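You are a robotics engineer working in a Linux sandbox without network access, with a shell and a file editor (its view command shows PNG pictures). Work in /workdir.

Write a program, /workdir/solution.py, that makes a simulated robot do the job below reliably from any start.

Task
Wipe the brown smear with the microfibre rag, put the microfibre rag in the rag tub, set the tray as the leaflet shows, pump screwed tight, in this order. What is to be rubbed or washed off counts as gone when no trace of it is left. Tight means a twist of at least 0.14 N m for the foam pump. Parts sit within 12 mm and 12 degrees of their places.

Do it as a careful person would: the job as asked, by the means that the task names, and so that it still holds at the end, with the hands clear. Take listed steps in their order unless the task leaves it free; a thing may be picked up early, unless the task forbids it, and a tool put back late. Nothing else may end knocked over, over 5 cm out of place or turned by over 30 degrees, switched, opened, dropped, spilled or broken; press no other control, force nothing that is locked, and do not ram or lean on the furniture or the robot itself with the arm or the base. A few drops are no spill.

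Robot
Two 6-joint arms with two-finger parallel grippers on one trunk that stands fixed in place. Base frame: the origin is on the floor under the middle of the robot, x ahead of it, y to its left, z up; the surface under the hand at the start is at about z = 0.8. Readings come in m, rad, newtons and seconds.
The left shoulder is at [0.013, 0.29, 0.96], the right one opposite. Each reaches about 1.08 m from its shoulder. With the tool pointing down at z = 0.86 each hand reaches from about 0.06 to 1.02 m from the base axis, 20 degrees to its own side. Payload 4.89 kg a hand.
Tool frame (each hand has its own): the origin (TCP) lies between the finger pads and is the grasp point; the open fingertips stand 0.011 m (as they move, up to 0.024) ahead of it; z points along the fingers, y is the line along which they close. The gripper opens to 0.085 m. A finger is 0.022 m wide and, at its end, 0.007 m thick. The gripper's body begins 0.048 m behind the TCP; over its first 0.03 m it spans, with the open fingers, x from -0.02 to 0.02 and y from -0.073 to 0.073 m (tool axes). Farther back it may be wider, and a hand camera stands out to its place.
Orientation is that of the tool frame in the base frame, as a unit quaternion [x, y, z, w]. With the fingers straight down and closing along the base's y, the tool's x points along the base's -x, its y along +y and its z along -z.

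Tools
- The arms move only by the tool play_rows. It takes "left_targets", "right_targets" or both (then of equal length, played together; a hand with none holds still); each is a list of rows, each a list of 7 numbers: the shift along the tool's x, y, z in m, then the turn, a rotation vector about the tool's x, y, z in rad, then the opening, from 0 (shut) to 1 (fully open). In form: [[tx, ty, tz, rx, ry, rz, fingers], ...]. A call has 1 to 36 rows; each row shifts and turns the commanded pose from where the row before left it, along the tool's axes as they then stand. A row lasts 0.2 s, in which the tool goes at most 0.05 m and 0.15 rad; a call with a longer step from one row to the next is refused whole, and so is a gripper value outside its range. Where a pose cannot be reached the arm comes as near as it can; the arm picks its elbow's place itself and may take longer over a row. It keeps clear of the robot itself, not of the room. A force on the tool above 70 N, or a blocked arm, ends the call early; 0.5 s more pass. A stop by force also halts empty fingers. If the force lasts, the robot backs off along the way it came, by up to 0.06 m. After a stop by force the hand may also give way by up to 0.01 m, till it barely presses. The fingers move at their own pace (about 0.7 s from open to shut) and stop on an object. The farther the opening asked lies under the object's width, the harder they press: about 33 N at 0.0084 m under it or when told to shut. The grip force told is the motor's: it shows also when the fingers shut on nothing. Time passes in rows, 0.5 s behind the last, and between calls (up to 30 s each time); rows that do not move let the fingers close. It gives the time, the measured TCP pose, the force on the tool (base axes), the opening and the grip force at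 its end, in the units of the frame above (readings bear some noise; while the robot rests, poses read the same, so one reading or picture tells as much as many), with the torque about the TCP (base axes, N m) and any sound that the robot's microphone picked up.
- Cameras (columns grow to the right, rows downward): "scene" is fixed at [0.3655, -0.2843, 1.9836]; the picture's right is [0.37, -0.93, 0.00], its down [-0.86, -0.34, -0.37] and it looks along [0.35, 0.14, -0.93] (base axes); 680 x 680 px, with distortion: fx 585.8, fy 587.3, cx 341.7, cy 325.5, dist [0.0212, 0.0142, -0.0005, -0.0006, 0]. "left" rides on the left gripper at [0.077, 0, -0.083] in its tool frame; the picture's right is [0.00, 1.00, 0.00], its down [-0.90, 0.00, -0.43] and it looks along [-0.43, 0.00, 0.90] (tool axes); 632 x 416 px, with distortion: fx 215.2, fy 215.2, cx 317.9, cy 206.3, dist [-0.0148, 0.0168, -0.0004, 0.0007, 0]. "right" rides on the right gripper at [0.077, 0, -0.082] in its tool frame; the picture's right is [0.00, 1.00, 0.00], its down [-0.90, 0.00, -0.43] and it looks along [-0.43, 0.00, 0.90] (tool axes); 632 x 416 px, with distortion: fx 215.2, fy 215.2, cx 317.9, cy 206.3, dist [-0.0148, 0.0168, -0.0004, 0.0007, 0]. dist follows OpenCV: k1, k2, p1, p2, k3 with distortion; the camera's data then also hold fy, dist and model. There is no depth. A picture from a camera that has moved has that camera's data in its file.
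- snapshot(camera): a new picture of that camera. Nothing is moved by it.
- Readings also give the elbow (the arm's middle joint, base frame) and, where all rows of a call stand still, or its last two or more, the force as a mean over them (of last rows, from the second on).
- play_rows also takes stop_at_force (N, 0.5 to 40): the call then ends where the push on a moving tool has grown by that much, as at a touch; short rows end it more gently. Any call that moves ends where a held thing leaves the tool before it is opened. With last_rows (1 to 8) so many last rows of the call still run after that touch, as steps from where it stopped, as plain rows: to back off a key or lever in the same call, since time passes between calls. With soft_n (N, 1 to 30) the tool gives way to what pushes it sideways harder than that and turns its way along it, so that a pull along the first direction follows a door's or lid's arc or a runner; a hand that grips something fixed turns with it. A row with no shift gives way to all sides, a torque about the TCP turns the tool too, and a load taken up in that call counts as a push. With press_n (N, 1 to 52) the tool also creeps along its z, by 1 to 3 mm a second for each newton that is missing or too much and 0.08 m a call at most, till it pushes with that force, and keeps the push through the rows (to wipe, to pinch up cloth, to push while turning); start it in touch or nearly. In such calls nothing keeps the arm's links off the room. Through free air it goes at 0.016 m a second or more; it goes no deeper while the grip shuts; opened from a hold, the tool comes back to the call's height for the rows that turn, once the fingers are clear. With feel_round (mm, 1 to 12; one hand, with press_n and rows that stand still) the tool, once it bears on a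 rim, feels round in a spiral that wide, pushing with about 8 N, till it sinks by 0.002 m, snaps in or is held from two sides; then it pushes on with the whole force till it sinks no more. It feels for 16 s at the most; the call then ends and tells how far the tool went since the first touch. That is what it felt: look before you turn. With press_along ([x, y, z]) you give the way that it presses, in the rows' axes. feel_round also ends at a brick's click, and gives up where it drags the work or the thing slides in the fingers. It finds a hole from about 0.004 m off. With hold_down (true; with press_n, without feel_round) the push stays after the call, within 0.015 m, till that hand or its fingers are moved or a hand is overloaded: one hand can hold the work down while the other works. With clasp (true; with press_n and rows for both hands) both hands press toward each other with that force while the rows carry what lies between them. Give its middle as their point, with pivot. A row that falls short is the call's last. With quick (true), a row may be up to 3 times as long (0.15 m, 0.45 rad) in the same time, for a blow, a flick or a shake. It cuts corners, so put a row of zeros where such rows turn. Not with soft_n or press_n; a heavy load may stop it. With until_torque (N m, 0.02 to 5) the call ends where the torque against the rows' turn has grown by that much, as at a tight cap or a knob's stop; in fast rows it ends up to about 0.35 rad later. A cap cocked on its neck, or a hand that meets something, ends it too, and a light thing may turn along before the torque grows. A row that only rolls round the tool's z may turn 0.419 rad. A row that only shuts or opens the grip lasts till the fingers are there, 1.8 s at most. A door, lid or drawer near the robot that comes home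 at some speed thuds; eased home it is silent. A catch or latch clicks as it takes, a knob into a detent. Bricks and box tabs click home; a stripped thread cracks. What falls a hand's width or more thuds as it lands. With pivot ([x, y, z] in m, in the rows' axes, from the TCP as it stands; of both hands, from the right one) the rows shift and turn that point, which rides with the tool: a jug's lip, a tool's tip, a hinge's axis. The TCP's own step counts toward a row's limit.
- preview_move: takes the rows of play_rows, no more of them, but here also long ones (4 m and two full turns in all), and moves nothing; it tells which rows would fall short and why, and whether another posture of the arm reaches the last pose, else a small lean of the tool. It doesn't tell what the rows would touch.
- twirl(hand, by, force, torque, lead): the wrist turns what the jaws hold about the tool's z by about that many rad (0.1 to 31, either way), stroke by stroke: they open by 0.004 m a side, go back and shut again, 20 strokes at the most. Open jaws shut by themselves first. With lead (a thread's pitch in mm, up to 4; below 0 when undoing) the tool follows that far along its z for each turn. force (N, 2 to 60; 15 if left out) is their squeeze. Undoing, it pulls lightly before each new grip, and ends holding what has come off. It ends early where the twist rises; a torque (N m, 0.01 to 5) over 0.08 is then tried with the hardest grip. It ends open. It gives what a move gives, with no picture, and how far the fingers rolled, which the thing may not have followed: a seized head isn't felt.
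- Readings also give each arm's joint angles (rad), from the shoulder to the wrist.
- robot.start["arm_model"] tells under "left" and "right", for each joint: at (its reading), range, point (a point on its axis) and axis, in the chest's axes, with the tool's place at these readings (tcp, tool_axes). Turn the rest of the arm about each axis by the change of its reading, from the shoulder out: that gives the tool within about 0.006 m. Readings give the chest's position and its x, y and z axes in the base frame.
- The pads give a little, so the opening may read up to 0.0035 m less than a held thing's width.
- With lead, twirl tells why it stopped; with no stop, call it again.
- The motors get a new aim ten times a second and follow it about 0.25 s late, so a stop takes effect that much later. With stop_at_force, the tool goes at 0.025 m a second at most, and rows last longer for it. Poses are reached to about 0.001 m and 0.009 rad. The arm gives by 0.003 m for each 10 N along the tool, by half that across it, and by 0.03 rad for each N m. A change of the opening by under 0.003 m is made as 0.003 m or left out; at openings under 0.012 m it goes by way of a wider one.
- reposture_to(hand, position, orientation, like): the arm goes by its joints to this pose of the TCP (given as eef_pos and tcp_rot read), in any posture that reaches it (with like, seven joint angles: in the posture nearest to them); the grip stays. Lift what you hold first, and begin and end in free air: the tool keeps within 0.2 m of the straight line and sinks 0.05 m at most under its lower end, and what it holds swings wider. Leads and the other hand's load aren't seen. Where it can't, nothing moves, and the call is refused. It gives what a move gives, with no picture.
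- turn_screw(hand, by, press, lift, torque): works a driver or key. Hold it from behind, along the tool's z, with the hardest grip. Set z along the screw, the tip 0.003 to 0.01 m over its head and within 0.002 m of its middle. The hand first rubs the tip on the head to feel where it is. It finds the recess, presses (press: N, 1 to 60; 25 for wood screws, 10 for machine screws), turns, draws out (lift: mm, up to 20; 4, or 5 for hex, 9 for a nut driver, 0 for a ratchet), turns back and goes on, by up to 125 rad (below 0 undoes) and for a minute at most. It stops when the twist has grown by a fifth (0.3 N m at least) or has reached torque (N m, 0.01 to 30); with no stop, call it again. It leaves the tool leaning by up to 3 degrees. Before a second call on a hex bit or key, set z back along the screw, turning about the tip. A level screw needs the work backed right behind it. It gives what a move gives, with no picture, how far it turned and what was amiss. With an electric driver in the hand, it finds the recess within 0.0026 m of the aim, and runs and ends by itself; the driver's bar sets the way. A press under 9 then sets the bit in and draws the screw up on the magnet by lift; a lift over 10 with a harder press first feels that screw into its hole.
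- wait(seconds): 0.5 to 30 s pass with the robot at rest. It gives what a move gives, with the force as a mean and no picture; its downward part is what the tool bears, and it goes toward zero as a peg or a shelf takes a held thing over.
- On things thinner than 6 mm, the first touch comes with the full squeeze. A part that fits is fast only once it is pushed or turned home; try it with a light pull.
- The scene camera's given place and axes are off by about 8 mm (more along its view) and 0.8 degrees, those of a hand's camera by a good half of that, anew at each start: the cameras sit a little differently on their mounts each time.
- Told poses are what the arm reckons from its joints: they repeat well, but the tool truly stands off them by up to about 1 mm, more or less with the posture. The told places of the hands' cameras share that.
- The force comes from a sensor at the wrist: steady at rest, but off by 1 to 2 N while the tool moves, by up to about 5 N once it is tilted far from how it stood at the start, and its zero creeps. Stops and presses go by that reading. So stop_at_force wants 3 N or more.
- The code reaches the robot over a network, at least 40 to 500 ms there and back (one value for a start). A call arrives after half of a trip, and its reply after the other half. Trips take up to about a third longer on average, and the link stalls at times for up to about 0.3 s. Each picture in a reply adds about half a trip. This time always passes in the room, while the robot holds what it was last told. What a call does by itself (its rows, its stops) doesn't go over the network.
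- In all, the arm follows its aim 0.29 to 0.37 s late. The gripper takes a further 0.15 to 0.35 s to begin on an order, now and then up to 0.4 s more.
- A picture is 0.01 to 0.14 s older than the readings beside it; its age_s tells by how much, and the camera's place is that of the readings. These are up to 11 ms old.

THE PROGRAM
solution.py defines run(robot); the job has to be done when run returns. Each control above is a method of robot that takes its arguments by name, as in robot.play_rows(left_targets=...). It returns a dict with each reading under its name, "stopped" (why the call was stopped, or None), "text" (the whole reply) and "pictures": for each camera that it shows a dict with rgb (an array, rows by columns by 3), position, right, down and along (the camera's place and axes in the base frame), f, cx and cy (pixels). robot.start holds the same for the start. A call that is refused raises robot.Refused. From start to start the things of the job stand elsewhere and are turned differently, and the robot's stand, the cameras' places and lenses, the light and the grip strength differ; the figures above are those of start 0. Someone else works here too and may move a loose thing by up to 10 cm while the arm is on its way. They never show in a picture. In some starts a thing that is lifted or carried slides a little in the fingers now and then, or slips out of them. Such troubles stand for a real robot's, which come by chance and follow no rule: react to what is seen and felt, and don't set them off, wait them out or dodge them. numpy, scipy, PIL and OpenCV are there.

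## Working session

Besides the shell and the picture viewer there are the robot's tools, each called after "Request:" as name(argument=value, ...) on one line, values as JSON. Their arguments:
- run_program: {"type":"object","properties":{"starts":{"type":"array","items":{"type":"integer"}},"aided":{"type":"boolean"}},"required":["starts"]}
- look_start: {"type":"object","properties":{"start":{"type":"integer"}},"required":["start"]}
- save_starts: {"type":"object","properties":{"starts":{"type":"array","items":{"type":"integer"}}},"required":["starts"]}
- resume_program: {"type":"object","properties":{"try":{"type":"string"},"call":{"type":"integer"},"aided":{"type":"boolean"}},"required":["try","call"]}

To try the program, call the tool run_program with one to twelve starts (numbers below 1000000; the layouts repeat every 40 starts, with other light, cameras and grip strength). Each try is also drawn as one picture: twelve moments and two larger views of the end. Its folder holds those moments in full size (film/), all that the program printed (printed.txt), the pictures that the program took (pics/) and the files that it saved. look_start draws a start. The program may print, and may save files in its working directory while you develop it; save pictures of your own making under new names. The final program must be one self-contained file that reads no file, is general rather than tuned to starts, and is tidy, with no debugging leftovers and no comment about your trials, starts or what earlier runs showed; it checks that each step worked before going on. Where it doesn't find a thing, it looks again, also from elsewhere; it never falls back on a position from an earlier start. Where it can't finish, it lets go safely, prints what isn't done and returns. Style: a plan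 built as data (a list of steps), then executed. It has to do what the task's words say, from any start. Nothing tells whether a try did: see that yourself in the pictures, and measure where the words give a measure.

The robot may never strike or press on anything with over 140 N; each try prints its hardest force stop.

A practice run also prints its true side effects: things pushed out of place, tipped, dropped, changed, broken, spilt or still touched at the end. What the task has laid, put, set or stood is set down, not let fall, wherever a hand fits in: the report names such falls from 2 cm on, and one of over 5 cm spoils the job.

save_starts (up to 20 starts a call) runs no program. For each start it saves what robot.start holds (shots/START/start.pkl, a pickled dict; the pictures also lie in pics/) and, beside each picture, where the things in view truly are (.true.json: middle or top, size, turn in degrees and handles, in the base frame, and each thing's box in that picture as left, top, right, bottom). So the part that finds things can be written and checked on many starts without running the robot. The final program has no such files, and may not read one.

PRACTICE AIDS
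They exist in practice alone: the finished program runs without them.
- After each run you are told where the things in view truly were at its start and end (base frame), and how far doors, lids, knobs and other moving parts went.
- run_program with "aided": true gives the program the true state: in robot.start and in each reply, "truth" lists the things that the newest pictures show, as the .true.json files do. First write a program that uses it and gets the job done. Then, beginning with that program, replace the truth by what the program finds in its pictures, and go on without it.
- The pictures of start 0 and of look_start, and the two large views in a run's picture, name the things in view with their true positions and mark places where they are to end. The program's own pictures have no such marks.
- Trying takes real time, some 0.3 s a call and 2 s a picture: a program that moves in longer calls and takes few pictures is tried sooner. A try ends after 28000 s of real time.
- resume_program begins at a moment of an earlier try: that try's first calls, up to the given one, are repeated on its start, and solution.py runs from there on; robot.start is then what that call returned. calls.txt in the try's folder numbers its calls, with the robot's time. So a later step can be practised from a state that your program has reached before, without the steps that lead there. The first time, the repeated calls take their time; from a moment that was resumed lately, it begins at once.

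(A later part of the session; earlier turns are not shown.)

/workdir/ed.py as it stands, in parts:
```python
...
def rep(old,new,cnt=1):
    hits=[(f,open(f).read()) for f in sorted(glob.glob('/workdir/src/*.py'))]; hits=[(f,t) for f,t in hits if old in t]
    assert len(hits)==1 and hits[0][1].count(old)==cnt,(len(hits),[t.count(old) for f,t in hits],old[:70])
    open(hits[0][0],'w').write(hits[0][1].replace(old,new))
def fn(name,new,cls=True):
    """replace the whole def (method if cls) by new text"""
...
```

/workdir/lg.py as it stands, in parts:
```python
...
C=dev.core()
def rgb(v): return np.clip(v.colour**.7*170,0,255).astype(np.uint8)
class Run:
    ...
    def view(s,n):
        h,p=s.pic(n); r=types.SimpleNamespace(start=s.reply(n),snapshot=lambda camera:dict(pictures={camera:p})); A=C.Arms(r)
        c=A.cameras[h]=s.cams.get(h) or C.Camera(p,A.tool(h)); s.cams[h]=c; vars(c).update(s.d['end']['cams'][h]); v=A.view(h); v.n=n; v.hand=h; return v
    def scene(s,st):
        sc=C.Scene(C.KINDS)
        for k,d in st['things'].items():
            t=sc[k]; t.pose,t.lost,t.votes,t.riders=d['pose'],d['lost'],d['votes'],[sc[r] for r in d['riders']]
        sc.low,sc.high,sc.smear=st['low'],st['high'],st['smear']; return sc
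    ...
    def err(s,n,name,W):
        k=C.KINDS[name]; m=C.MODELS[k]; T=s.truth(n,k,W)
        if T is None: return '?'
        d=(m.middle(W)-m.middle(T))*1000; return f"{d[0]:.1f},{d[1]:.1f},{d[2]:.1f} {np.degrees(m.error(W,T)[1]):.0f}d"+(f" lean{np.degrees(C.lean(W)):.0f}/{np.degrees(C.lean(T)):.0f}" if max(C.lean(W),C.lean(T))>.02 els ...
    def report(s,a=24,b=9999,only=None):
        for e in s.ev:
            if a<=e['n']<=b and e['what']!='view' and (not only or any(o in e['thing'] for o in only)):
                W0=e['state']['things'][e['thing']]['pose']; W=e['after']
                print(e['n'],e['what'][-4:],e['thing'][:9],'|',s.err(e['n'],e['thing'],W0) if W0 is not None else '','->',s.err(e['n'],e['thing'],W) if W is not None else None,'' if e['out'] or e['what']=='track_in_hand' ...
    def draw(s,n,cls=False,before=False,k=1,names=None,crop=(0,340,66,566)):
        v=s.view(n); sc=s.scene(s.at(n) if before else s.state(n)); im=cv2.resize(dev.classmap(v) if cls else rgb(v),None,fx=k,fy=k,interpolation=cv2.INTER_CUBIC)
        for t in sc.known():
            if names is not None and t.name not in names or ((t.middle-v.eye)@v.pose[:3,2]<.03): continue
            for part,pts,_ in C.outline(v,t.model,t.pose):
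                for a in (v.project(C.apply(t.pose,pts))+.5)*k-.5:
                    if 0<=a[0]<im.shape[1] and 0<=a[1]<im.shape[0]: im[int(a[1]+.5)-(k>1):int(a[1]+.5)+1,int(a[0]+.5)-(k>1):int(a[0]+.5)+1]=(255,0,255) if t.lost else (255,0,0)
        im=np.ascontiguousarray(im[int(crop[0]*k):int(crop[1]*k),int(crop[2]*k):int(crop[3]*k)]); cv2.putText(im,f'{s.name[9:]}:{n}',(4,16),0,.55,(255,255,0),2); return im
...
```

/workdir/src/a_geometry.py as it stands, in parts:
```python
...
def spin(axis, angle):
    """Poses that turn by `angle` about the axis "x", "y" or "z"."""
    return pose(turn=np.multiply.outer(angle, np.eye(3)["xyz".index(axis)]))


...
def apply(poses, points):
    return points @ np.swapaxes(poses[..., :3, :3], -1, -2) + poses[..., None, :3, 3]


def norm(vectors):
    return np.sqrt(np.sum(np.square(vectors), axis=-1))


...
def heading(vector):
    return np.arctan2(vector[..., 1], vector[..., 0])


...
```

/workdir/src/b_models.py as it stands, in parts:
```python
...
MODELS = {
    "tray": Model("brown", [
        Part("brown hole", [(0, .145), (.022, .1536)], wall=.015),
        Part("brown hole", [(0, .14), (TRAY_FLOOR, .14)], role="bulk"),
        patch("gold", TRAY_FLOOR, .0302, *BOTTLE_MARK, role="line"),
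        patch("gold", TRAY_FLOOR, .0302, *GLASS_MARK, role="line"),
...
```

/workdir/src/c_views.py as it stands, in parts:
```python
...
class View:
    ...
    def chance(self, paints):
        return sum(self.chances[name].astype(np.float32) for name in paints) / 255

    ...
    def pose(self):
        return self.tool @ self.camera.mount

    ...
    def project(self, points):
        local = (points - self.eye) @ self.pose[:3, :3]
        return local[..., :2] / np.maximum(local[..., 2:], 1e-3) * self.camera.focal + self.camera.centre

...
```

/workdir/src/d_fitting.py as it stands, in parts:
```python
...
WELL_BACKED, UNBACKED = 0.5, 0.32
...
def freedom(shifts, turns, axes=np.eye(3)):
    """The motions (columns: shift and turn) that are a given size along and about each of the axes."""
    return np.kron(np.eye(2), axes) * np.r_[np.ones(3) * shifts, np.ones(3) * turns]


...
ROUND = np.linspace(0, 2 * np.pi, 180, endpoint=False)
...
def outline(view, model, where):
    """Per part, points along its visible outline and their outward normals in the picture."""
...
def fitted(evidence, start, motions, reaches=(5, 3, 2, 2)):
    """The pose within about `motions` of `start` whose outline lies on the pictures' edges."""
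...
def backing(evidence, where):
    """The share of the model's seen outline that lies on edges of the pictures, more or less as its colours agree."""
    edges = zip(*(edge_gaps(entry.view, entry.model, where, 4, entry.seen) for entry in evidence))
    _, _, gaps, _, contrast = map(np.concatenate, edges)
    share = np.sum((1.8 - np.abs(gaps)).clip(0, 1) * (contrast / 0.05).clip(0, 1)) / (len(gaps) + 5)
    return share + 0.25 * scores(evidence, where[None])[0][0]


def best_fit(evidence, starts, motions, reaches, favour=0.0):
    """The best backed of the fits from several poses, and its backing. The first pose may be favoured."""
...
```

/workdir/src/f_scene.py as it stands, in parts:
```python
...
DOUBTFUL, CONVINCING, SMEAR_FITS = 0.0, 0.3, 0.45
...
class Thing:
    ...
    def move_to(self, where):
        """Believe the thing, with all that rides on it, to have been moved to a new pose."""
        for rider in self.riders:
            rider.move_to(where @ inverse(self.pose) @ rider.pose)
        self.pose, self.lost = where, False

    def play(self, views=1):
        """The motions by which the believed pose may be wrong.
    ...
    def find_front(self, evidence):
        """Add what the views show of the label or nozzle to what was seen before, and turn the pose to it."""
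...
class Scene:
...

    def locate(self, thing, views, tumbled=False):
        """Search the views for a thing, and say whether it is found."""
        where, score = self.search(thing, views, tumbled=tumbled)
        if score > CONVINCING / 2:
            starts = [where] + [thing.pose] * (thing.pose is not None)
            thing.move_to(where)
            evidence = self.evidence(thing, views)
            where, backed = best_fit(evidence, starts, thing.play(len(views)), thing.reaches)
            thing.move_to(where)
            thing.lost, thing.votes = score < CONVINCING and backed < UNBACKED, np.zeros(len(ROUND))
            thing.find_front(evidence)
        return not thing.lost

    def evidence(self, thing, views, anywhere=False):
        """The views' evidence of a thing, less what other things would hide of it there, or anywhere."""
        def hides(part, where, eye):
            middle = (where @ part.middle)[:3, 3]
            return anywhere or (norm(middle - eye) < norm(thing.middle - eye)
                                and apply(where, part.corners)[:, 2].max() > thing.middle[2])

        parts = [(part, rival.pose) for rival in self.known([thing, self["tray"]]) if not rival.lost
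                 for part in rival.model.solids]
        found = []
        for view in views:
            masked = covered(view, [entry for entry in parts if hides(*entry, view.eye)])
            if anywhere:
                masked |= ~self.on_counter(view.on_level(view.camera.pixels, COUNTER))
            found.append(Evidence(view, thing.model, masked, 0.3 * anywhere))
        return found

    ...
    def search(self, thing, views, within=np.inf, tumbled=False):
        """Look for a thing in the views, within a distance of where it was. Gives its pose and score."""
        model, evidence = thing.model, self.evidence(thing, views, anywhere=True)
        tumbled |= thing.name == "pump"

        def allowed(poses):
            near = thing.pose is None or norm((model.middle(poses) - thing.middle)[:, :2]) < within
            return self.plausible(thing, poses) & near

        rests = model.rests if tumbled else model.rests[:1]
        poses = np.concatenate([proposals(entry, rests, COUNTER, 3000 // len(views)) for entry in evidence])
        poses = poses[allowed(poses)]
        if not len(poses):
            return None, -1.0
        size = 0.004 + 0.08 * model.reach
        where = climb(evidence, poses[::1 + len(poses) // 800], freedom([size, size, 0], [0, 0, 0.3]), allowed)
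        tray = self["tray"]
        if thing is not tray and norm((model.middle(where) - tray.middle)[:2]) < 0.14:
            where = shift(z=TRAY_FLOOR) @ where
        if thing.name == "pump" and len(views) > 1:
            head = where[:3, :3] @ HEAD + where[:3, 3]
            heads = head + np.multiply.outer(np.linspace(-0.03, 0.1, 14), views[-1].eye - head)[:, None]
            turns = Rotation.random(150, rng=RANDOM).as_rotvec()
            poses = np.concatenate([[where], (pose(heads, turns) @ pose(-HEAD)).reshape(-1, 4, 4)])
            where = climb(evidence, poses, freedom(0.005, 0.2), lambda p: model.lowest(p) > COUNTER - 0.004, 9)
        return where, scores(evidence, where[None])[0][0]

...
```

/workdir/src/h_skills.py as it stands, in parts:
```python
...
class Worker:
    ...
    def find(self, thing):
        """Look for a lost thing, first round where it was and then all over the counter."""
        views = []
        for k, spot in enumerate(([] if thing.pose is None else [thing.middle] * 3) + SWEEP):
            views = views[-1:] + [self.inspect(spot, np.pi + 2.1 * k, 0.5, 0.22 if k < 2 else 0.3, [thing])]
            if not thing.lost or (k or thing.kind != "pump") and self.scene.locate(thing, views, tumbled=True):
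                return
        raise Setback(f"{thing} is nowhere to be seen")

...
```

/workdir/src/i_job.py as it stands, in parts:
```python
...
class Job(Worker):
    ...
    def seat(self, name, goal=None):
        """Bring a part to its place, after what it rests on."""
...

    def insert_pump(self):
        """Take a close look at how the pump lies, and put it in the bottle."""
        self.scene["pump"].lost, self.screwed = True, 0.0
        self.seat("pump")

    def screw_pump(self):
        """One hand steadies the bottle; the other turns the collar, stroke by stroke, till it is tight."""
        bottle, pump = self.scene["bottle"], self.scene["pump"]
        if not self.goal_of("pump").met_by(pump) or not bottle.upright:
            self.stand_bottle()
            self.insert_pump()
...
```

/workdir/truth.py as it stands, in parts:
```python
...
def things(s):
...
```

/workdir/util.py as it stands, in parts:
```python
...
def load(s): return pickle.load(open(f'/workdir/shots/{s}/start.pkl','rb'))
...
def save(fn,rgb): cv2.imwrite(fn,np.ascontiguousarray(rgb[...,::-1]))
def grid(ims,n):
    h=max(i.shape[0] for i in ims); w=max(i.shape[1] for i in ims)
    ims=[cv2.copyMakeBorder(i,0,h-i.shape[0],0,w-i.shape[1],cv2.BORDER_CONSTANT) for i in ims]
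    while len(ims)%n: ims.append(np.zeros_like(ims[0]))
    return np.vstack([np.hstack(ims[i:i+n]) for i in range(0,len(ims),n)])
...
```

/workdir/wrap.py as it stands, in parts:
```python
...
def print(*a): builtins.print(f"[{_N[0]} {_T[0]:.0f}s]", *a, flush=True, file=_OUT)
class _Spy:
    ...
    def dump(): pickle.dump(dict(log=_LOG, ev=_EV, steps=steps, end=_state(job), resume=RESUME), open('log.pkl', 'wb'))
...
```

```bash
cd /workdir && cat src/c_views.py
```

```text
# ------------------------------------------------------------------ pictures

# Colours are (log red/green, log blue/green, log brightness), taken against the counter's.
# Each paint: its colour in the light and in the shade, its scatter in hue and in brightness,
# and how common it is.
PAINTS = {
    "counter": ((0, 0, .06), (.02, -.035, -.35), .012, .11, 6),
    "smear": ((.035, -.05, -.3), (.10, -.17, -.85), .018, .11, 1),
    "glass": ((-.045, .02, -.22), (-.11, .02, -.55), .022, .13, 1),
    "murk": ((-.1, .07, -.65), (.0, .03, -1.1), .035, .13, .5),
    "rag": ((-.1, -.05, -.35), (-.1, -.065, -1.0), .018, .11, 1),
    "purple": ((.03, .27, -.4), (.08, .25, -1.2), .04, .2, .5),
    "brown": ((.11, -.06, -.8), (.19, -.27, -1.55), .04, .14, 3),
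    "white": ((-.015, .125, .4), (0, .07, -.35), .02, .13, 1),
    "card": ((-.02, .085, .34), (-.01, .03, -.08), .015, .11, .7),
    "steel": ((-.01, .065, -.28), (0, .04, -1.0), .03, .11, 1),
    "black": ((0, .04, -1.45), (0, 0, -2.9), .07, .15, 2),
    "yellow": ((.035, -.17, .2), (.07, -.27, -.55), .028, .18, 1),
    "label": ((-.03, -.13, .1), (.0, -.3, -.7), .028, .18, .5),
    "green": ((-.33, -.16, -.35), (-.55, -.4, -1.5), .07, .3, 1),
    "leaf": ((-.08, -.16, -.15), (-.16, -.4, -.65), .035, .2, 1),
    "mint": ((-.26, .03, .35), (-.37, -.05, -.5), .045, .18, 1),
    "tube": ((-.06, .05, .25), (-.08, .0, -.15), .018, .12, .3),
    "teal": ((-.2, .14, -.6), (-.56, .08, -1.4), .06, .3, 1),
    "blue": ((-.22, .33, -.35), (-.64, .55, -.9), .06, .4, 1),
    "pink": ((.25, .12, -.2), (.62, .35, -.55), .06, .38, 1),
    "orange": ((.3, -.36, -.2), (.45, -.75, -.75), .055, .28, 1),
    "wood": ((.225, -.17, -.35), (.30, -.4, -1.15), .04, .16, 1),
    "hole": ((.28, -.25, -1.4), (.5, -.65, -2.6), .09, .2, 1),
}
SHOWS_COUNTER = ("counter", "smear", "glass")
GROUND = ("counter", "smear", "brown")
LABEL_PAINTS = ("label", "yellow", "counter", "smear", "card", "white")
BALL = directions(150)


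def blurred(image, sigma):
    return cv2.GaussianBlur(image, (0, 0), sigma)


def sampled(image, pixels):
    """The image's values at a grid of pixel positions; zero outside it."""
    return cv2.remap(image, pixels.astype(np.float32), None, cv2.INTER_LINEAR)


class Camera:
    """What is learnt of a hand camera: how it sits on the tool, and how it sees the counter."""

    def __init__(self, picture, tool):
        told = pose(picture["position"], Rotation.from_matrix(
            np.array([picture["right"], picture["down"], picture["along"]], float).T).as_rotvec())
        self.told_mount = self.mount = inverse(tool) @ told
        self.focal = np.array([picture["f"], picture.get("fy", picture["f"])])
        self.centre = np.array([picture["cx"], picture["cy"]])
        self.shape = picture["rgb"].shape[:2]
        lens = np.array([[self.focal[0], 0, self.centre[0]], [0, self.focal[1], self.centre[1]], [0, 0, 1]])
        self.maps = u, v = cv2.initUndistortRectifyMap(
            lens, np.array(picture.get("dist", [0.0] * 5), float), None, lens, self.shape[::-1], cv2.CV_32FC1)
        self.blind = (u < 1) | (v < 1) | (u > self.shape[1] - 2) | (v > self.shape[0] - 2)
        self.pixels = np.stack(np.meshgrid(np.arange(self.shape[1]), np.arange(self.shape[0])), -1)
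        self.counter_colour = None


class View:
    """One picture, freed of distortion and colour cast, with the chance of each paint at each pixel."""

    def __init__(self, camera, picture, tool, robot):
        self.camera, self.tool, self.robot = camera, tool, robot
        rgb = cv2.remap(picture["rgb"].astype(np.float32), *camera.maps, cv2.INTER_CUBIC,
                        borderMode=cv2.BORDER_REPLICATE).clip(0, 255)
        x, y, _ = np.moveaxis(self.on_level(camera.pixels, COUNTER), -1, 0)
        worktop = (x > 0.3) & (x < 1.15) & (y > -0.8) & (y < 0.5)
        if camera.counter_colour is None:
            colours = rgb[worktop & (x > 0.45) & (rgb.sum(-1) > 0.5 * np.percentile(rgb.sum(-1), 90))]
            camera.counter_colour = np.median(colours, axis=0)
        self.colour = rgb / camera.counter_colour
        self.grain = np.median(norm(self.colour[::3, 2:] - self.colour[::3, :-2]))
        red, green, blue = np.moveaxis(np.log(blurred(self.colour, 0.8) + 0.02), -1, 0)
        self.tone = np.stack([red - green, blue - green, (red + green + blue) / 3], -1)
        self.ground = self.counter_tone(worktop)
        self.shade = self.ground[..., 2] - self.tone[..., 2]
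        self.chances = self.classify(worktop)
        self.mask_robot()

    def mask_robot(self):
        """Count the pixels that the robot's balls (x, y, z, radius) cover as unseen."""
        mask = self.camera.blind.astype(np.uint8)
        for *centre, radius in self.robot:
            if (centre - self.eye) @ self.pose[:3, 2] > radius:
                pixels = self.project(centre + radius * BALL).clip(-4000, 4000).round().astype(np.int32)
                cv2.fillConvexPoly(mask, cv2.convexHull(pixels), 1)
        self.unseen = mask > 0

    def counter_tone(self, worktop):
        """The colour that the bare counter would have at each pixel, with its light and glare."""
        tone, worktop = self.tone[::4, ::4], worktop[::4, ::4]
        a, b, light = np.moveaxis(tone, -1, 0)
        bare = (worktop & (np.abs(a + 0.15 * b) < 0.025) & (light > -0.5)
                & (np.abs(b - 0.1 * light - 0.2 * np.maximum(light - 0.1, 0)) < 0.035))
        bare &= cv2.morphologyEx(np.ascontiguousarray(light), cv2.MORPH_GRADIENT, np.ones((3, 3))) < 0.2
        count, patches = cv2.connectedComponents(bare.astype(np.uint8), connectivity=4)
        yellowish = np.bincount(patches.ravel(), (b < 0.035).ravel(), count) / np.bincount(patches.ravel()).clip(1)
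        bare &= yellowish[patches] > 0.2
        for slack in (0.12, 0.07, 0.07):
            weight = bare.astype(np.float32)[..., None]
            near, far = ((blurred(tone * weight, sigma), blurred(weight, sigma)[..., None]) for sigma in (4, 16))
            ground = (near[0] + 0.1 * far[0]) / (near[1] + 0.1 * far[1] + 1e-5)
            bare &= light > ground[..., 2] - slack
        return cv2.resize(ground, self.camera.shape[::-1], interpolation=cv2.INTER_LINEAR)

    def classify(self, worktop):
        plain = worktop & (np.abs(self.tone - self.ground).max(-1) < 0.08)
        rough = self.tone[..., 1] - blurred(self.tone[..., 1], 3.0)
        grain = 1.6 * np.median(np.abs(rough[plain])) if plain.any() else 0.01
        noise = (grain * np.exp(-self.tone[..., 2])) ** 2
        planes = {True: cv2.split(self.tone - self.ground), False: cv2.split(self.tone)}
        likely = {}
        for name, (lit, shaded, scatter, light_scatter, share) in PAINTS.items():
            scale = np.array([1.25, 1.0, scatter / light_scatter])
            way = (np.array(shaded) - lit) * scale
            off = [(plane - start) * float(s) for plane, start, s in zip(planes[name in SHOWS_COUNTER], lit, scale)]
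            along = sum(o * float(w) for o, w in zip(off, way / (way @ way))).clip(0, 1)
            variance = noise + scatter ** 2
            miss = 1 + sum((o - along * float(w)) ** 2 for o, w in zip(off, way)) / (8 * variance)
            miss *= miss
            likely[name] = share / (variance * miss * miss * miss)
        total = sum(likely.values()) + 1.5
        return {name: (value / total * 255).astype(np.uint8) for name, value in likely.items()}

    def chance(self, paints):
        return sum(self.chances[name].astype(np.float32) for name in paints) / 255

    @property
    def pose(self):
        return self.tool @ self.camera.mount

    @property
    def eye(self):
        return self.pose[:3, 3]

    def project(self, points):
        local = (points - self.eye) @ self.pose[:3, :3]
        return local[..., :2] / np.maximum(local[..., 2:], 1e-3) * self.camera.focal + self.camera.centre

    def on_level(self, pixels, level):
        """Where the pixels' rays meet the height `level`."""
        axes = self.pose[:3, :3].T
        rays = (pixels - self.camera.centre) / self.camera.focal @ axes[:2] + axes[2]
        return self.eye + rays * ((level - self.eye[2]) / np.minimum(rays[..., 2], -1e-3))[..., None]
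```

```bash
cd /workdir && cat > t11.py <<'EOF'
from lg import *
import time
np.set_printoptions(precision=3,suppress=True)
ims=[]
for s in eval(sys.argv[1]):
    R=Run(f'020_start{s}'); e=R.d['end']; sc=R.scene(e); st=sc['stand']
    ns=[n for n in R.log if R.log[n]['name']=='snapshot']
    vs=[R.view(n) for n in ns]
    surv=vs[:10]; close=vs[-2:] if s!=26 else vs[10:12]
    out=[]
    for name,views in (('surv',surv),('close',close)):
        views=[v for v in views if C.norm(v.eye-st.middle)<.6]
        ev=sc.evidence(st,views); res=[]
        t0=time.process_time()
        for yaw in range(0,180,30):
            W=C.pose(st.pose[:3,3])@C.spin('z',np.radians(yaw))
            W=C.fitted(ev,W,C.freedom([.006,.006,0],[0,0,.2]),(10,7,5,3,2,2)); res.append((C.backing(ev,W),W))
        res.sort(key=lambda r:-r[0])
        print(s,name,len(views),'%.1fs'%(time.process_time()-t0),'was',st.pose[:2,3],np.degrees(C.heading(st.pose[:3,0])).round(),[(round(float(b),2),W[:2,3].round(3).tolist(),int(np.degrees(C.heading(W[:3,0]))%180)) for b,W in res[:3]])
    e['things']['stand']['pose']=res[0][1]
    for v in close: ims.append(R.draw(v.n,k=1,names=['pump','stand'],crop=(40,340,136,496)) if False else None)
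    for v in close:
        im=rgb(v)
        for part,pts,_ in C.outline(v,st.model,res[0][1]):
            for a in v.project(C.apply(res[0][1],pts)).round().astype(int):
                if 0<=a[0]<632 and 0<=a[1]<416: im[a[1],a[0]]=(255,0,0)
        c=v.project(st.middle).astype(int).clip([110,110],[522,306]); ims.append(cv2.resize(im[c[1]-110:c[1]+110,c[0]-110:c[0]+110],None,fx=1.3,fy=1.3))
ims=[i for i in ims if i is not None]
save('v/a.png',grid(ims,5))
EOF
OMP_NUM_THREADS=1 python t11.py '[2,6,12,17,21,22,26,27,32,39]'
```

```text
2 surv 8 1.4s was [ 0.774 -0.365] 74.0 [(0.71, [0.776, -0.361], 168), (0.7, [0.776, -0.362], 162), (0.53, [0.776, -0.364], 70)]
2 close 2 0.4s was [ 0.774 -0.365] 74.0 [(0.9, [0.776, -0.363], 161), (0.88, [0.776, -0.363], 164), (0.55, [0.777, -0.364], 69)]
6 surv 7 1.1s was [ 0.922 -0.235] -180.0 [(0.88, [0.923, -0.234], 0), (0.7, [0.924, -0.234], 92), (0.38, [0.921, -0.235], 16)]
6 close 2 0.3s was [ 0.922 -0.235] -180.0 [(0.61, [0.922, -0.236], 0), (0.43, [0.924, -0.236], 89), (0.31, [0.924, -0.24], 111)]
12 surv 8 1.3s was [ 0.77  -0.286] 88.0 [(0.82, [0.769, -0.285], 176), (0.53, [0.771, -0.286], 88), (0.38, [0.772, -0.285], 57)]
12 close 2 0.3s was [ 0.77  -0.286] 88.0 [(0.81, [0.769, -0.284], 176), (0.5, [0.768, -0.286], 87), (0.46, [0.77, -0.288], 153)]
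17 surv 8 1.4s was [ 0.703 -0.376] 113.0 [(0.42, [0.708, -0.377], 175), (0.36, [0.705, -0.378], 155), (0.34, [0.704, -0.378], 63)]
17 close 2 0.3s was [ 0.703 -0.376] 113.0 [(0.54, [0.709, -0.375], 172), (0.47, [0.706, -0.378], 64), (0.47, [0.707, -0.377], 153)]
21 surv 8 1.3s was [ 0.77  -0.336] 113.0 [(0.66, [0.774, -0.334], 0), (0.48, [0.774, -0.333], 91), (0.33, [0.77, -0.334], 26)]
21 close 2 0.3s was [ 0.77  -0.336] 113.0 [(0.69, [0.773, -0.336], 0), (0.39, [0.774, -0.337], 92), (0.31, [0.769, -0.334], 27)]
22 surv 8 1.3s was [ 0.805 -0.315] 117.0 [(0.71, [0.806, -0.313], 143), (0.65, [0.808, -0.312], 136), (0.51, [0.807, -0.315], 81)]
22 close 2 0.3s was [ 0.805 -0.315] 117.0 [(0.67, [0.806, -0.313], 146), (0.45, [0.805, -0.316], 57), (0.39, [0.805, -0.314], 131)]
26 surv 8 1.3s was [ 0.872 -0.285] -78.0 [(0.87, [0.874, -0.286], 179), (0.69, [0.875, -0.286], 90), (0.41, [0.875, -0.285], 121)]
26 close 2 0.3s was [ 0.872 -0.285] -78.0 [(0.66, [0.874, -0.285], 179), (0.43, [0.873, -0.286], 89), (0.32, [0.874, -0.286], 29)]
27 surv 8 1.4s was [ 0.773 -0.435] -1.0 [(0.78, [0.773, -0.435], 179), (0.6, [0.773, -0.435], 90), (0.45, [0.771, -0.431], 21)]
27 close 2 0.3s was [ 0.773 -0.435] -1.0 [(0.74, [0.773, -0.435], 179), (0.57, [0.773, -0.435], 90), (0.34, [0.774, -0.434], 153)]
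32 surv 7 1.3s was [ 0.918 -0.287] 78.0 [(0.87, [0.922, -0.284], 179), (0.63, [0.923, -0.286], 89), (0.41, [0.919, -0.284], 69)]
32 close 2 0.3s was [ 0.918 -0.287] 78.0 [(0.56, [0.923, -0.287], 0), (0.3, [0.921, -0.287], 89), (0.29, [0.92, -0.287], 150)]
39 surv 8 1.3s was [ 0.866 -0.34 ] 68.0 [(0.74, [0.873, -0.335], 1), (0.46, [0.872, -0.339], 85), (0.37, [0.867, -0.339], 70)]
39 close 2 0.3s was [ 0.866 -0.34 ] 68.0 [(0.74, [0.872, -0.336], 2), (0.41, [0.872, -0.339], 90), (0.27, [0.868, -0.339], 122)]
```

View /workdir/v/a.png

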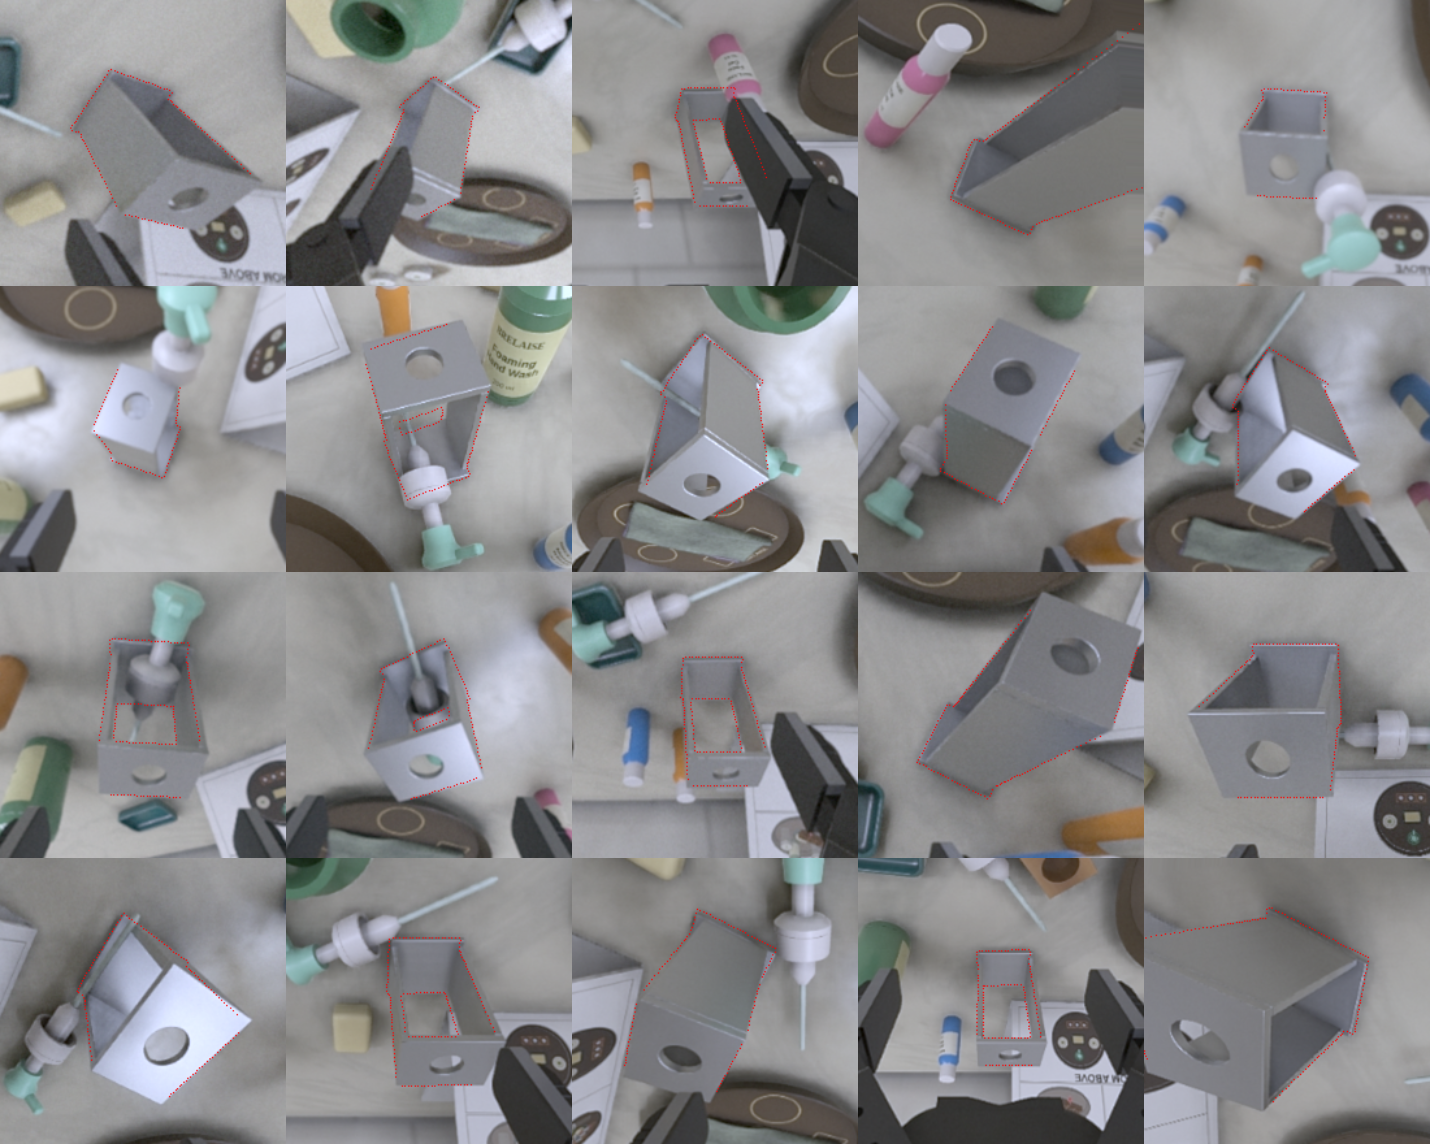

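```bash
cd /workdir && cat ed.py && python - <<'EOF'
from ed import *
rep('''        if thing.name == "pump" and len(views) > 1:
            head =''','''        if thing.name == "stand":
            where = best_fit(evidence, where @ spin("z", ROUND[:90:9]), thing.play(), thing.reaches)[0]
        if thing.name == "pump" and len(views) > 1:
            head =''')
EOF
cat > t12.py <<'EOF'
from lg import *
import time
np.set_printoptions(precision=3,suppress=True)
B={}
for s in [2,6,12,17,21,22,26,27,32,39]:
    R=Run(f'020_start{s}'); e=R.d['end']; sc=R.scene(e); st=sc['stand']
    ns=[n for n in R.log if R.log[n]['name']=='snapshot']
    vs=[R.view(n) for n in ns[:10]]
    keep={k:t.pose for k,t in sc.things.items()}
    for k,t in list(sc.things.items())[3:]: t.pose=None; t.lost=True
    t0=time.process_time(); ok=sc.locate(st,vs)
    print(s,ok,st.pose[:2,3],int(np.degrees(C.heading(st.pose[:3,0]))%180),'%.1fs'%(time.process_time()-t0), round(C.backing(sc.evidence(st,vs),st.pose),2))
    keep['stand']=st.pose; B[s]=dict(poses=keep,low=e['low'],high=e['high'],smear=e['smear'])
pickle.dump(B,open('beliefs.pkl','wb'))
EOF
OMP_NUM_THREADS=1 python t12.py; cat runs/020_start26/out.txt
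```

```text
import glob
def rep(old,new,cnt=1):
    hits=[(f,open(f).read()) for f in sorted(glob.glob('/workdir/src/*.py'))]; hits=[(f,t) for f,t in hits if old in t]
    assert len(hits)==1 and hits[0][1].count(old)==cnt,(len(hits),[t.count(old) for f,t in hits],old[:70])
    open(hits[0][0],'w').write(hits[0][1].replace(old,new))
def fn(name,new,cls=True):
    """replace the whole def (method if cls) by new text"""
    import re
    ind='    ' if cls else ''
    hits=[(f,open(f).read()) for f in sorted(glob.glob('/workdir/src/*.py'))]; hits=[(f,t) for f,t in hits if f'\n{ind}def {name}(' in t]
    assert len(hits)==1 and hits[0][1].count(f'\n{ind}def {name}(')==1,(name,len(hits)); f,t=hits[0]
    a=t.index(f'\n{ind}def {name}(')+1; m=re.search(r'\n+(?= {0,%d}\S)'%len(ind),t[a:]); b=a+m.start() if m else len(t.rstrip('\n'))
    open(f,'w').write(t[:a]+new.strip('\n')+t[b:] if new.strip() else t[:a].rstrip('\n')+t[b:])
2 True [ 0.775 -0.362] 163 3.1s 0.72
6 True [ 0.923 -0.234] 0 2.9s 0.88
12 True [ 0.769 -0.284] 175 3.0s 0.77
17 True [ 0.703 -0.378] 148 3.0s 0.35
21 True [ 0.773 -0.333] 1 2.9s 0.67
22 True [ 0.806 -0.313] 142 3.0s 0.72
26 True [ 0.874 -0.286] 179 2.0s 0.87
27 True [ 0.773 -0.434] 0 3.3s 0.77
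32 True [ 0.922 -0.285] 179 3.1s 0.82
39 True [ 0.873 -0.334] 178 3.2s 0.78
[24 52s] done: find the things
[38 101s] NOT DONE [] real 143 cpu 24
```

```bash
cd /workdir && cat > t13.py <<'EOF'
from lg import *
np.set_printoptions(precision=3,suppress=True)
ims=[]
R=Run('020_start26'); R.report(24)
ns=[n for n in R.log if R.log[n]['name']=='snapshot']
for n in ns[10:]: ims.append(R.draw(n,names=['pump'],crop=(0,340,66,566)))
R=Run('020_start17')
ns=[n for n in R.log if R.log[n]['name']=='snapshot']
B=pickle.load(open('beliefs.pkl','rb'))
for n in [ns[1],ns[2],ns[3]]:
    v=R.view(n); im=rgb(v); W=B[17]['poses']['stand']
    for part,pts,_ in C.outline(v,C.MODELS['stand'],W):
        for a in v.project(C.apply(W,pts)).round().astype(int):
            if 0<=a[0]<632 and 0<=a[1]<416: im[a[1],a[0]]=(255,0,0)
    c=v.project(W[:3,3]+[0,0,.05]).astype(int).clip([100,68],[532,348]); ims.append(cv2.resize(im[c[1]-68:c[1]+68,c[0]-100:c[0]+100],None,fx=2.5,fy=2.5))
save('v/a.png',grid(ims,3))
EOF
OMP_NUM_THREADS=1 python t13.py
```

```text
24 cate leaflet | ? -> ? 
24 cate tub |  -> 0.2,1.6,0.0 0d 
24 cate stand |  -> ? 
24 cate bottle |  -> 2.2,-1.9,0.5 158d 
24 cate block |  -> 0.0,-0.1,0.0 0d 
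24 cate dish |  -> -0.1,0.3,0.0 3d 
24 cate soap |  -> -0.1,-0.8,0.0 0d 
24 cate pump |  -> -1.5,-0.3,2.1 63d lean83/83 
24 cate orange mi |  -> 0.1,0.2,0.0 1d 
24 cate blue mini |  -> -0.0,-0.2,0.0 5d 
24 cate pink mini |  -> 0.4,-0.7,0.0 10d 
24 cate right gla |  -> 0.4,0.7,-0.5 0d 
24 cate left glas |  -> 0.6,0.4,-0.5 0d 
24 cate right cov |  -> 0.2,0.1,0.0 0d 
24 cate left cove |  -> 0.0,-0.2,0.0 0d 
26 rack pump | -1.5,-0.3,2.1 63d lean83/83 -> -1.5,-0.3,2.1 63d lean83/83 LOST
28 cate pump | -1.5,-0.3,2.1 63d lean83/83 -> -1.5,-0.3,2.1 63d lean83/83 LOST
30 rack pump | -1.5,-0.3,2.1 63d lean83/83 -> -1.5,-0.3,2.1 63d lean83/83 LOST
30 cate pump | -1.5,-0.3,2.1 63d lean83/83 -> -1.5,-0.3,2.1 63d lean83/83 LOST
32 rack pump | -1.5,-0.3,2.1 63d lean83/83 -> -1.5,-0.3,2.1 63d lean83/83 LOST
32 cate pump | -1.5,-0.3,2.1 63d lean83/83 -> -1.5,-0.3,2.1 63d lean83/83 LOST
34 cate pump | -1.5,-0.3,2.1 63d lean83/83 -> -1.5,-0.3,2.1 63d lean83/83 LOST
36 cate pump | -1.5,-0.3,2.1 63d lean83/83 -> -1.5,-0.3,2.1 63d lean83/83 LOST
38 cate pump | -1.5,-0.3,2.1 63d lean83/83 -> -1.5,-0.4,3.5 62d lean82/83 
```

View /workdir/v/a.png

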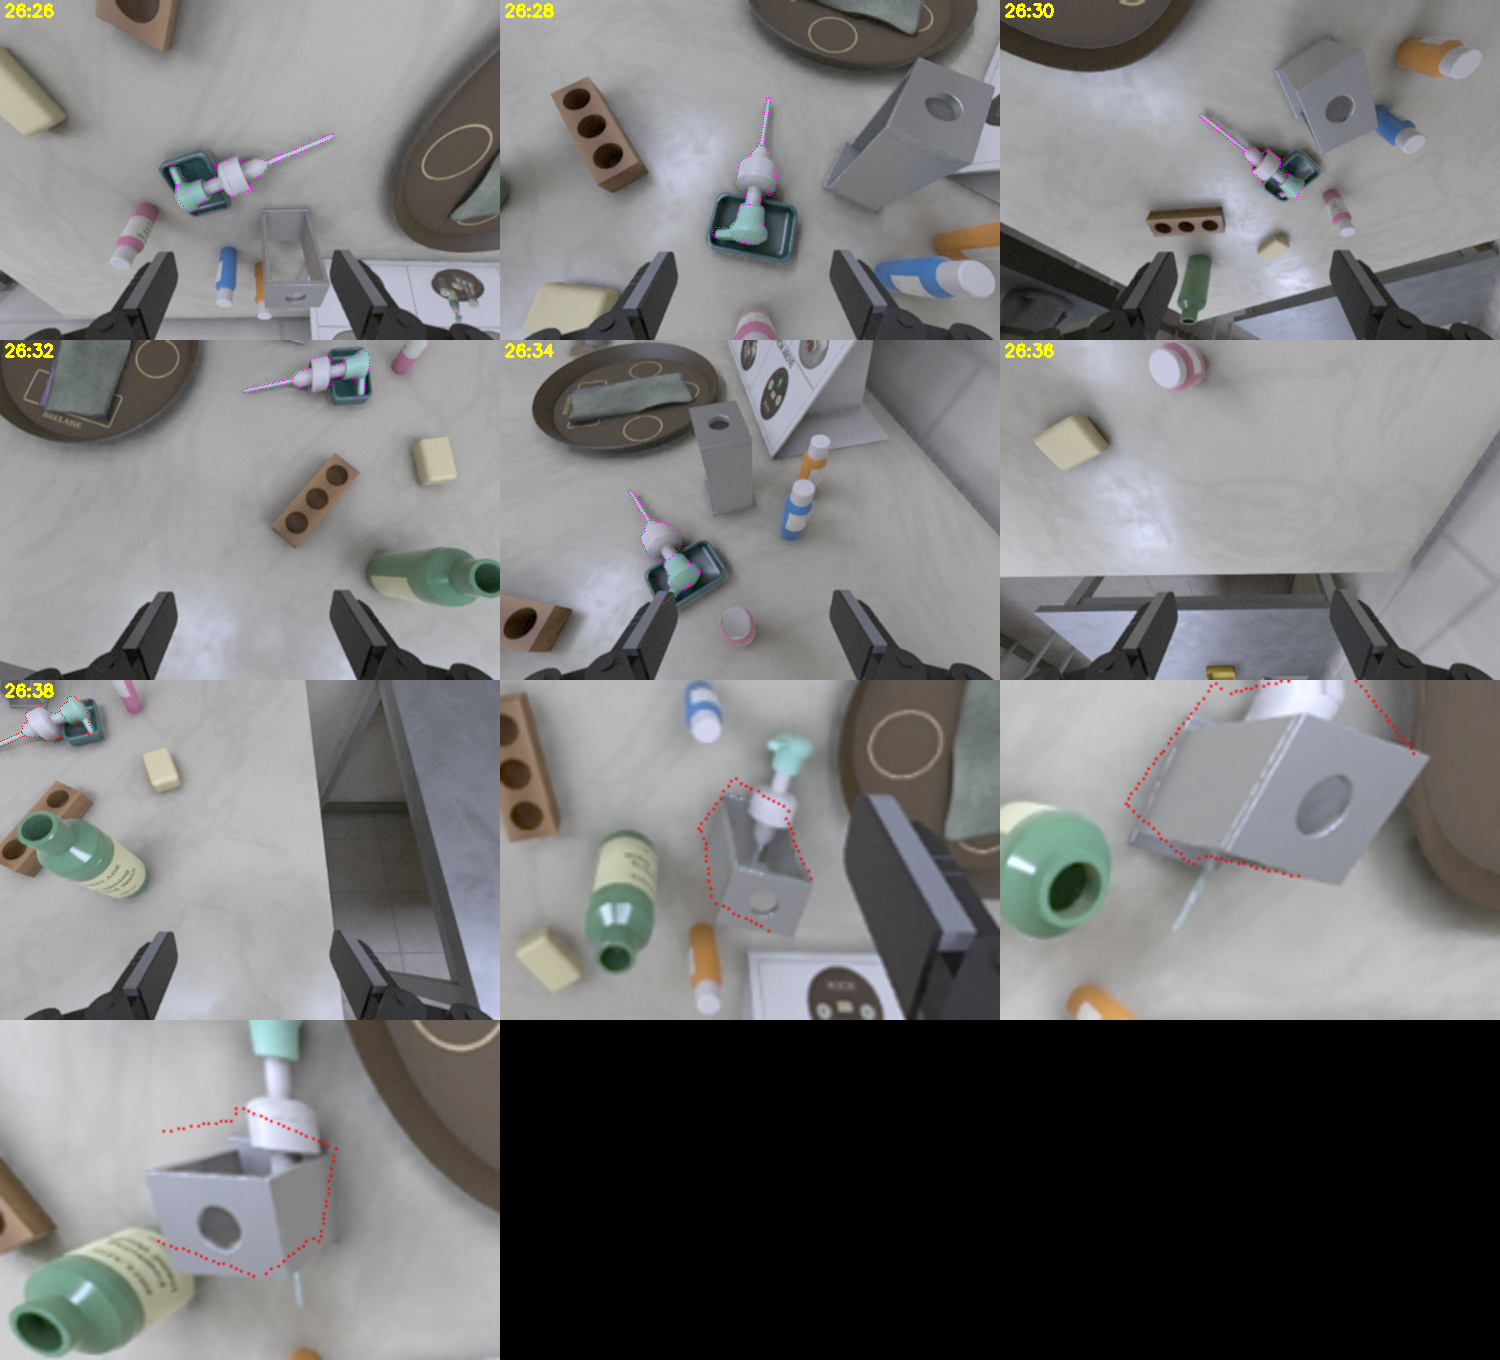

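```bash
cd /workdir && python - <<'EOF'
from ed import *
rep('''            where = best_fit(evidence, where @ spin("z", ROUND[:90:9]), thing.play(), thing.reaches)[0]''',
'''            where = best_fit(evidence, where @ spin("z", ROUND[:90:9]), 2 * thing.play(), (10, 7, 5, 3, 2, 2))[0]''')
fn('locate','''
    def locate(self, thing, views, tumbled=False):
        """Search the views for a thing, and say whether it is found."""
        found, score = self.search(thing, views, tumbled=tumbled)
        fits = []
        for start in [found] * bool(score > CONVINCING / 2) + [thing.pose] * (thing.pose is not None):
            evidence = self.evidence(thing, views, start)
            where, backed = best_fit(evidence, [start], thing.play(len(views)), thing.reaches)
            sure = backed > WELL_BACKED or (start is found and (backed > UNBACKED or score > CONVINCING))
            fits.append((sure, backed, where, evidence))
        sure, _, where, evidence = max(fits, key=lambda fit: fit[:2], default=[False] * 4)
        if sure or (fits and thing.pose is None):
            thing.move_to(where)
            thing.lost, thing.votes = not sure, np.zeros(len(ROUND))
            thing.find_front(evidence)
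        return not thing.lost
''')
EOF
grep -n "evidence(" src/*.py; grep -n "def play" -A14 src/f_scene.py | head -20
```

```text
src/f_scene.py:154:        return np.ravel(scores(self.evidence(thing, [view]), thing.pose[None]))
src/f_scene.py:160:            if sight > 0.6 and (thing.lost or score < DOUBTFUL and backing(self.evidence(thing, [view]), thing.pose) < UNBACKED):
src/f_scene.py:168:            evidence = self.evidence(thing, views, start)
src/f_scene.py:179:    def evidence(self, thing, views, anywhere=False):
src/f_scene.py:205:        model, evidence = thing.model, self.evidence(thing, views, anywhere=True)
src/f_scene.py:234:        evidence, start = self.evidence(thing, [view]), thing.pose
42:    def play(self, views=1):
43-        """The motions by which the believed pose may be wrong.
44-
45-        Things slide and turn where they rest. A cover may sit cocked on its glass.
46-        The pump may lie anyhow, but that takes two views to tell.
47-        """
48-        if self.kind == "cover" and self.pose[2, 3] > COUNTER + 0.04:
49-            return freedom(0.003, [0.15, 0.15, 0])
50-        if self.kind == "pump" and views > 1:
51-            return freedom(0.004, [0.1, 0.1, 0], self.pose[:3, :3])
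52-        turns = self.model.symmetry > 1 or self.model.reach > 0.1 or not self.upright
53-        return freedom([0.004, 0.004, 0], [0, 0, turns * min(0.15, 0.006 / self.model.reach)])
54-
55-    def find_front(self, evidence):
56-        """Add what the views show of the label or nozzle to what was seen before, and turn the pose to it."""
```

```bash
cd /workdir && python - <<'EOF'
from ed import *
fn('locate','''
    def locate(self, thing, views, tumbled=False):
        """Search the views for a thing, also where it was, and say whether it is found."""
        where, score = self.search(thing, views, tumbled=tumbled)
        hinted = bool(score > CONVINCING / 2)
        starts = [where] * hinted + [thing.pose] * (thing.pose is not None)
        if starts:
            thing.move_to(starts[0])
            evidence = self.evidence(thing, views)
            where, backed = best_fit(evidence, starts, thing.play(len(views)), thing.reaches)
            found = score > CONVINCING or backed > (UNBACKED if hinted else WELL_BACKED)
            thing.move_to(where if found else starts[-1])
            thing.lost, thing.votes = not found, np.zeros(len(ROUND))
            thing.find_front(evidence)
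        return not thing.lost
''')
rep('''            if anywhere:
                masked |=''','''            if thing.kind == "pump":
                masked &= view.chance([thing.model.key]) < 0.5
            if anywhere:
                masked |=''')
rep('''self.scene.locate(thing, views, tumbled=True):
                return
''','''self.scene.locate(thing, views, tumbled=True):
                return views
''')
rep('''"""Look for a lost thing, first round where it was and then all over the counter."""''','''"""Look for a lost thing, first round where it was and then all over the counter. Gives the last views."""''')
fn('insert_pump','''
    def insert_pump(self):
        """Take a close look at how the pump lies, and at its stand if that is near, and put it in the bottle."""
        pump, stand = self.scene["pump"], self.scene["stand"]
        pump.lost, self.screwed = True, 0.0
        views = self.find(pump)
        if norm(stand.middle - pump.middle) < 0.13:
            self.scene.locate(stand, views)
        self.seat("pump")
''')
EOF
cat > t12.py <<'EOF'
from lg import *
import time
np.set_printoptions(precision=3,suppress=True)
B={}
for s in [2,6,12,17,21,22,26,27,32,39]:
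    R=Run(f'020_start{s}'); e=R.d['end']; sc=R.scene(e); st=sc['stand']; p=sc['pump']
    ns=[n for n in R.log if R.log[n]['name']=='snapshot']
    vs=[R.view(n) for n in ns[:12]]
    keep={k:t.pose for k,t in sc.things.items()}
    for k,t in list(sc.things.items())[3:]: t.pose=None; t.lost=True
    ok=sc.locate(st,vs[:10]); a=(ok,st.pose[:2,3],int(np.degrees(C.heading(st.pose[:3,0]))%180))
    for k,t in list(sc.things.items())[4:]:
        if k!='pump': t.move_to(keep[k])
    ok=sc.locate(p,vs[:10]); e1=R.err(24,'pump',p.pose); p.lost=True
    ok2=sc.locate(p,vs[10:]); e2=R.err(24,'pump',p.pose)
    ok3=sc.locate(st,vs[10:])
    print(s,a,(ok3,st.pose[:2,3],int(np.degrees(C.heading(st.pose[:3,0]))%180)),ok,e1,ok2,e2,'noz',-p.pose[:3,0])
    keep['stand']=st.pose; keep['pump']=p.pose; B[s]=dict(poses=keep,low=e['low'],high=e['high'],smear=e['smear'])
pickle.dump(B,open('beliefs.pkl','wb'))
EOF
OMP_NUM_THREADS=1 python t12.py
```

```text
2 (True, array([ 0.776, -0.361]), 162) (True, array([ 0.776, -0.363]), 162) True -0.9,1.3,-1.0 39d lean91/90 True 0.0,0.8,0.8 27d lean91/90 noz [ 0.809 -0.366 -0.46 ]
6 (True, array([ 0.923, -0.234]), 0) (True, array([ 0.922, -0.236]), 0) True -0.9,0.0,0.5 1d lean79/78 True -0.7,-0.2,0.9 1d lean78/78 noz [-0.154 -0.148 -0.977]
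12 (True, array([ 0.769, -0.284]), 176) (True, array([ 0.769, -0.284]), 176) True 1.1,-1.8,-1.1 10d lean5/0 True 1.6,0.2,-0.9 9d lean4/0 noz [ 0.575 -0.816  0.064]
17 (True, array([ 0.711, -0.376]), 167) (True, array([ 0.71 , -0.375]), 166) True -1.1,-1.4,-0.6 171d lean96/96 True 1.4,0.0,0.4 170d lean96/96 noz [-0.25  -0.624  0.741]
21 (True, array([ 0.774, -0.334]), 179) (True, array([ 0.773, -0.334]), 179) True 0.1,0.5,0.4 41d lean94/93 True -0.0,0.8,1.1 41d lean92/93 noz [-0.998  0.063 -0.03 ]
22 (True, array([ 0.806, -0.313]), 142) (True, array([ 0.808, -0.312]), 142) True 1.9,-1.2,-11.8 170d lean96/99 True 1.6,0.1,-11.1 169d lean97/99 noz [ 0.214  0.047 -0.976]
26 (True, array([ 0.874, -0.286]), 179) (True, array([ 0.874, -0.286]), 179) True -1.4,-0.1,2.5 61d lean83/83 True -1.2,-0.7,2.6 62d lean83/83 noz [-0.804 -0.375 -0.462]
27 (True, array([ 0.773, -0.435]), 0) (True, array([ 0.773, -0.435]), 179) True -9.9,2.3,12.5 165d lean102/93 True 0.1,4.5,0.2 175d lean95/93 noz [-0.7    0.083  0.71 ]
32 (True, array([ 0.922, -0.284]), 179) (True, array([ 0.923, -0.284]), 179) True -3.0,-0.6,1.7 166d lean94/93 True -2.1,0.5,0.9 165d lean93/93 noz [-0.858 -0.446 -0.255]
39 (True, array([ 0.873, -0.334]), 179) (True, array([ 0.872, -0.335]), 0) True -0.4,-6.2,-11.4 177d lean90/93 True 1.2,-0.6,2.6 177d lean92/93 noz [-0.288  0.351  0.891]
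```

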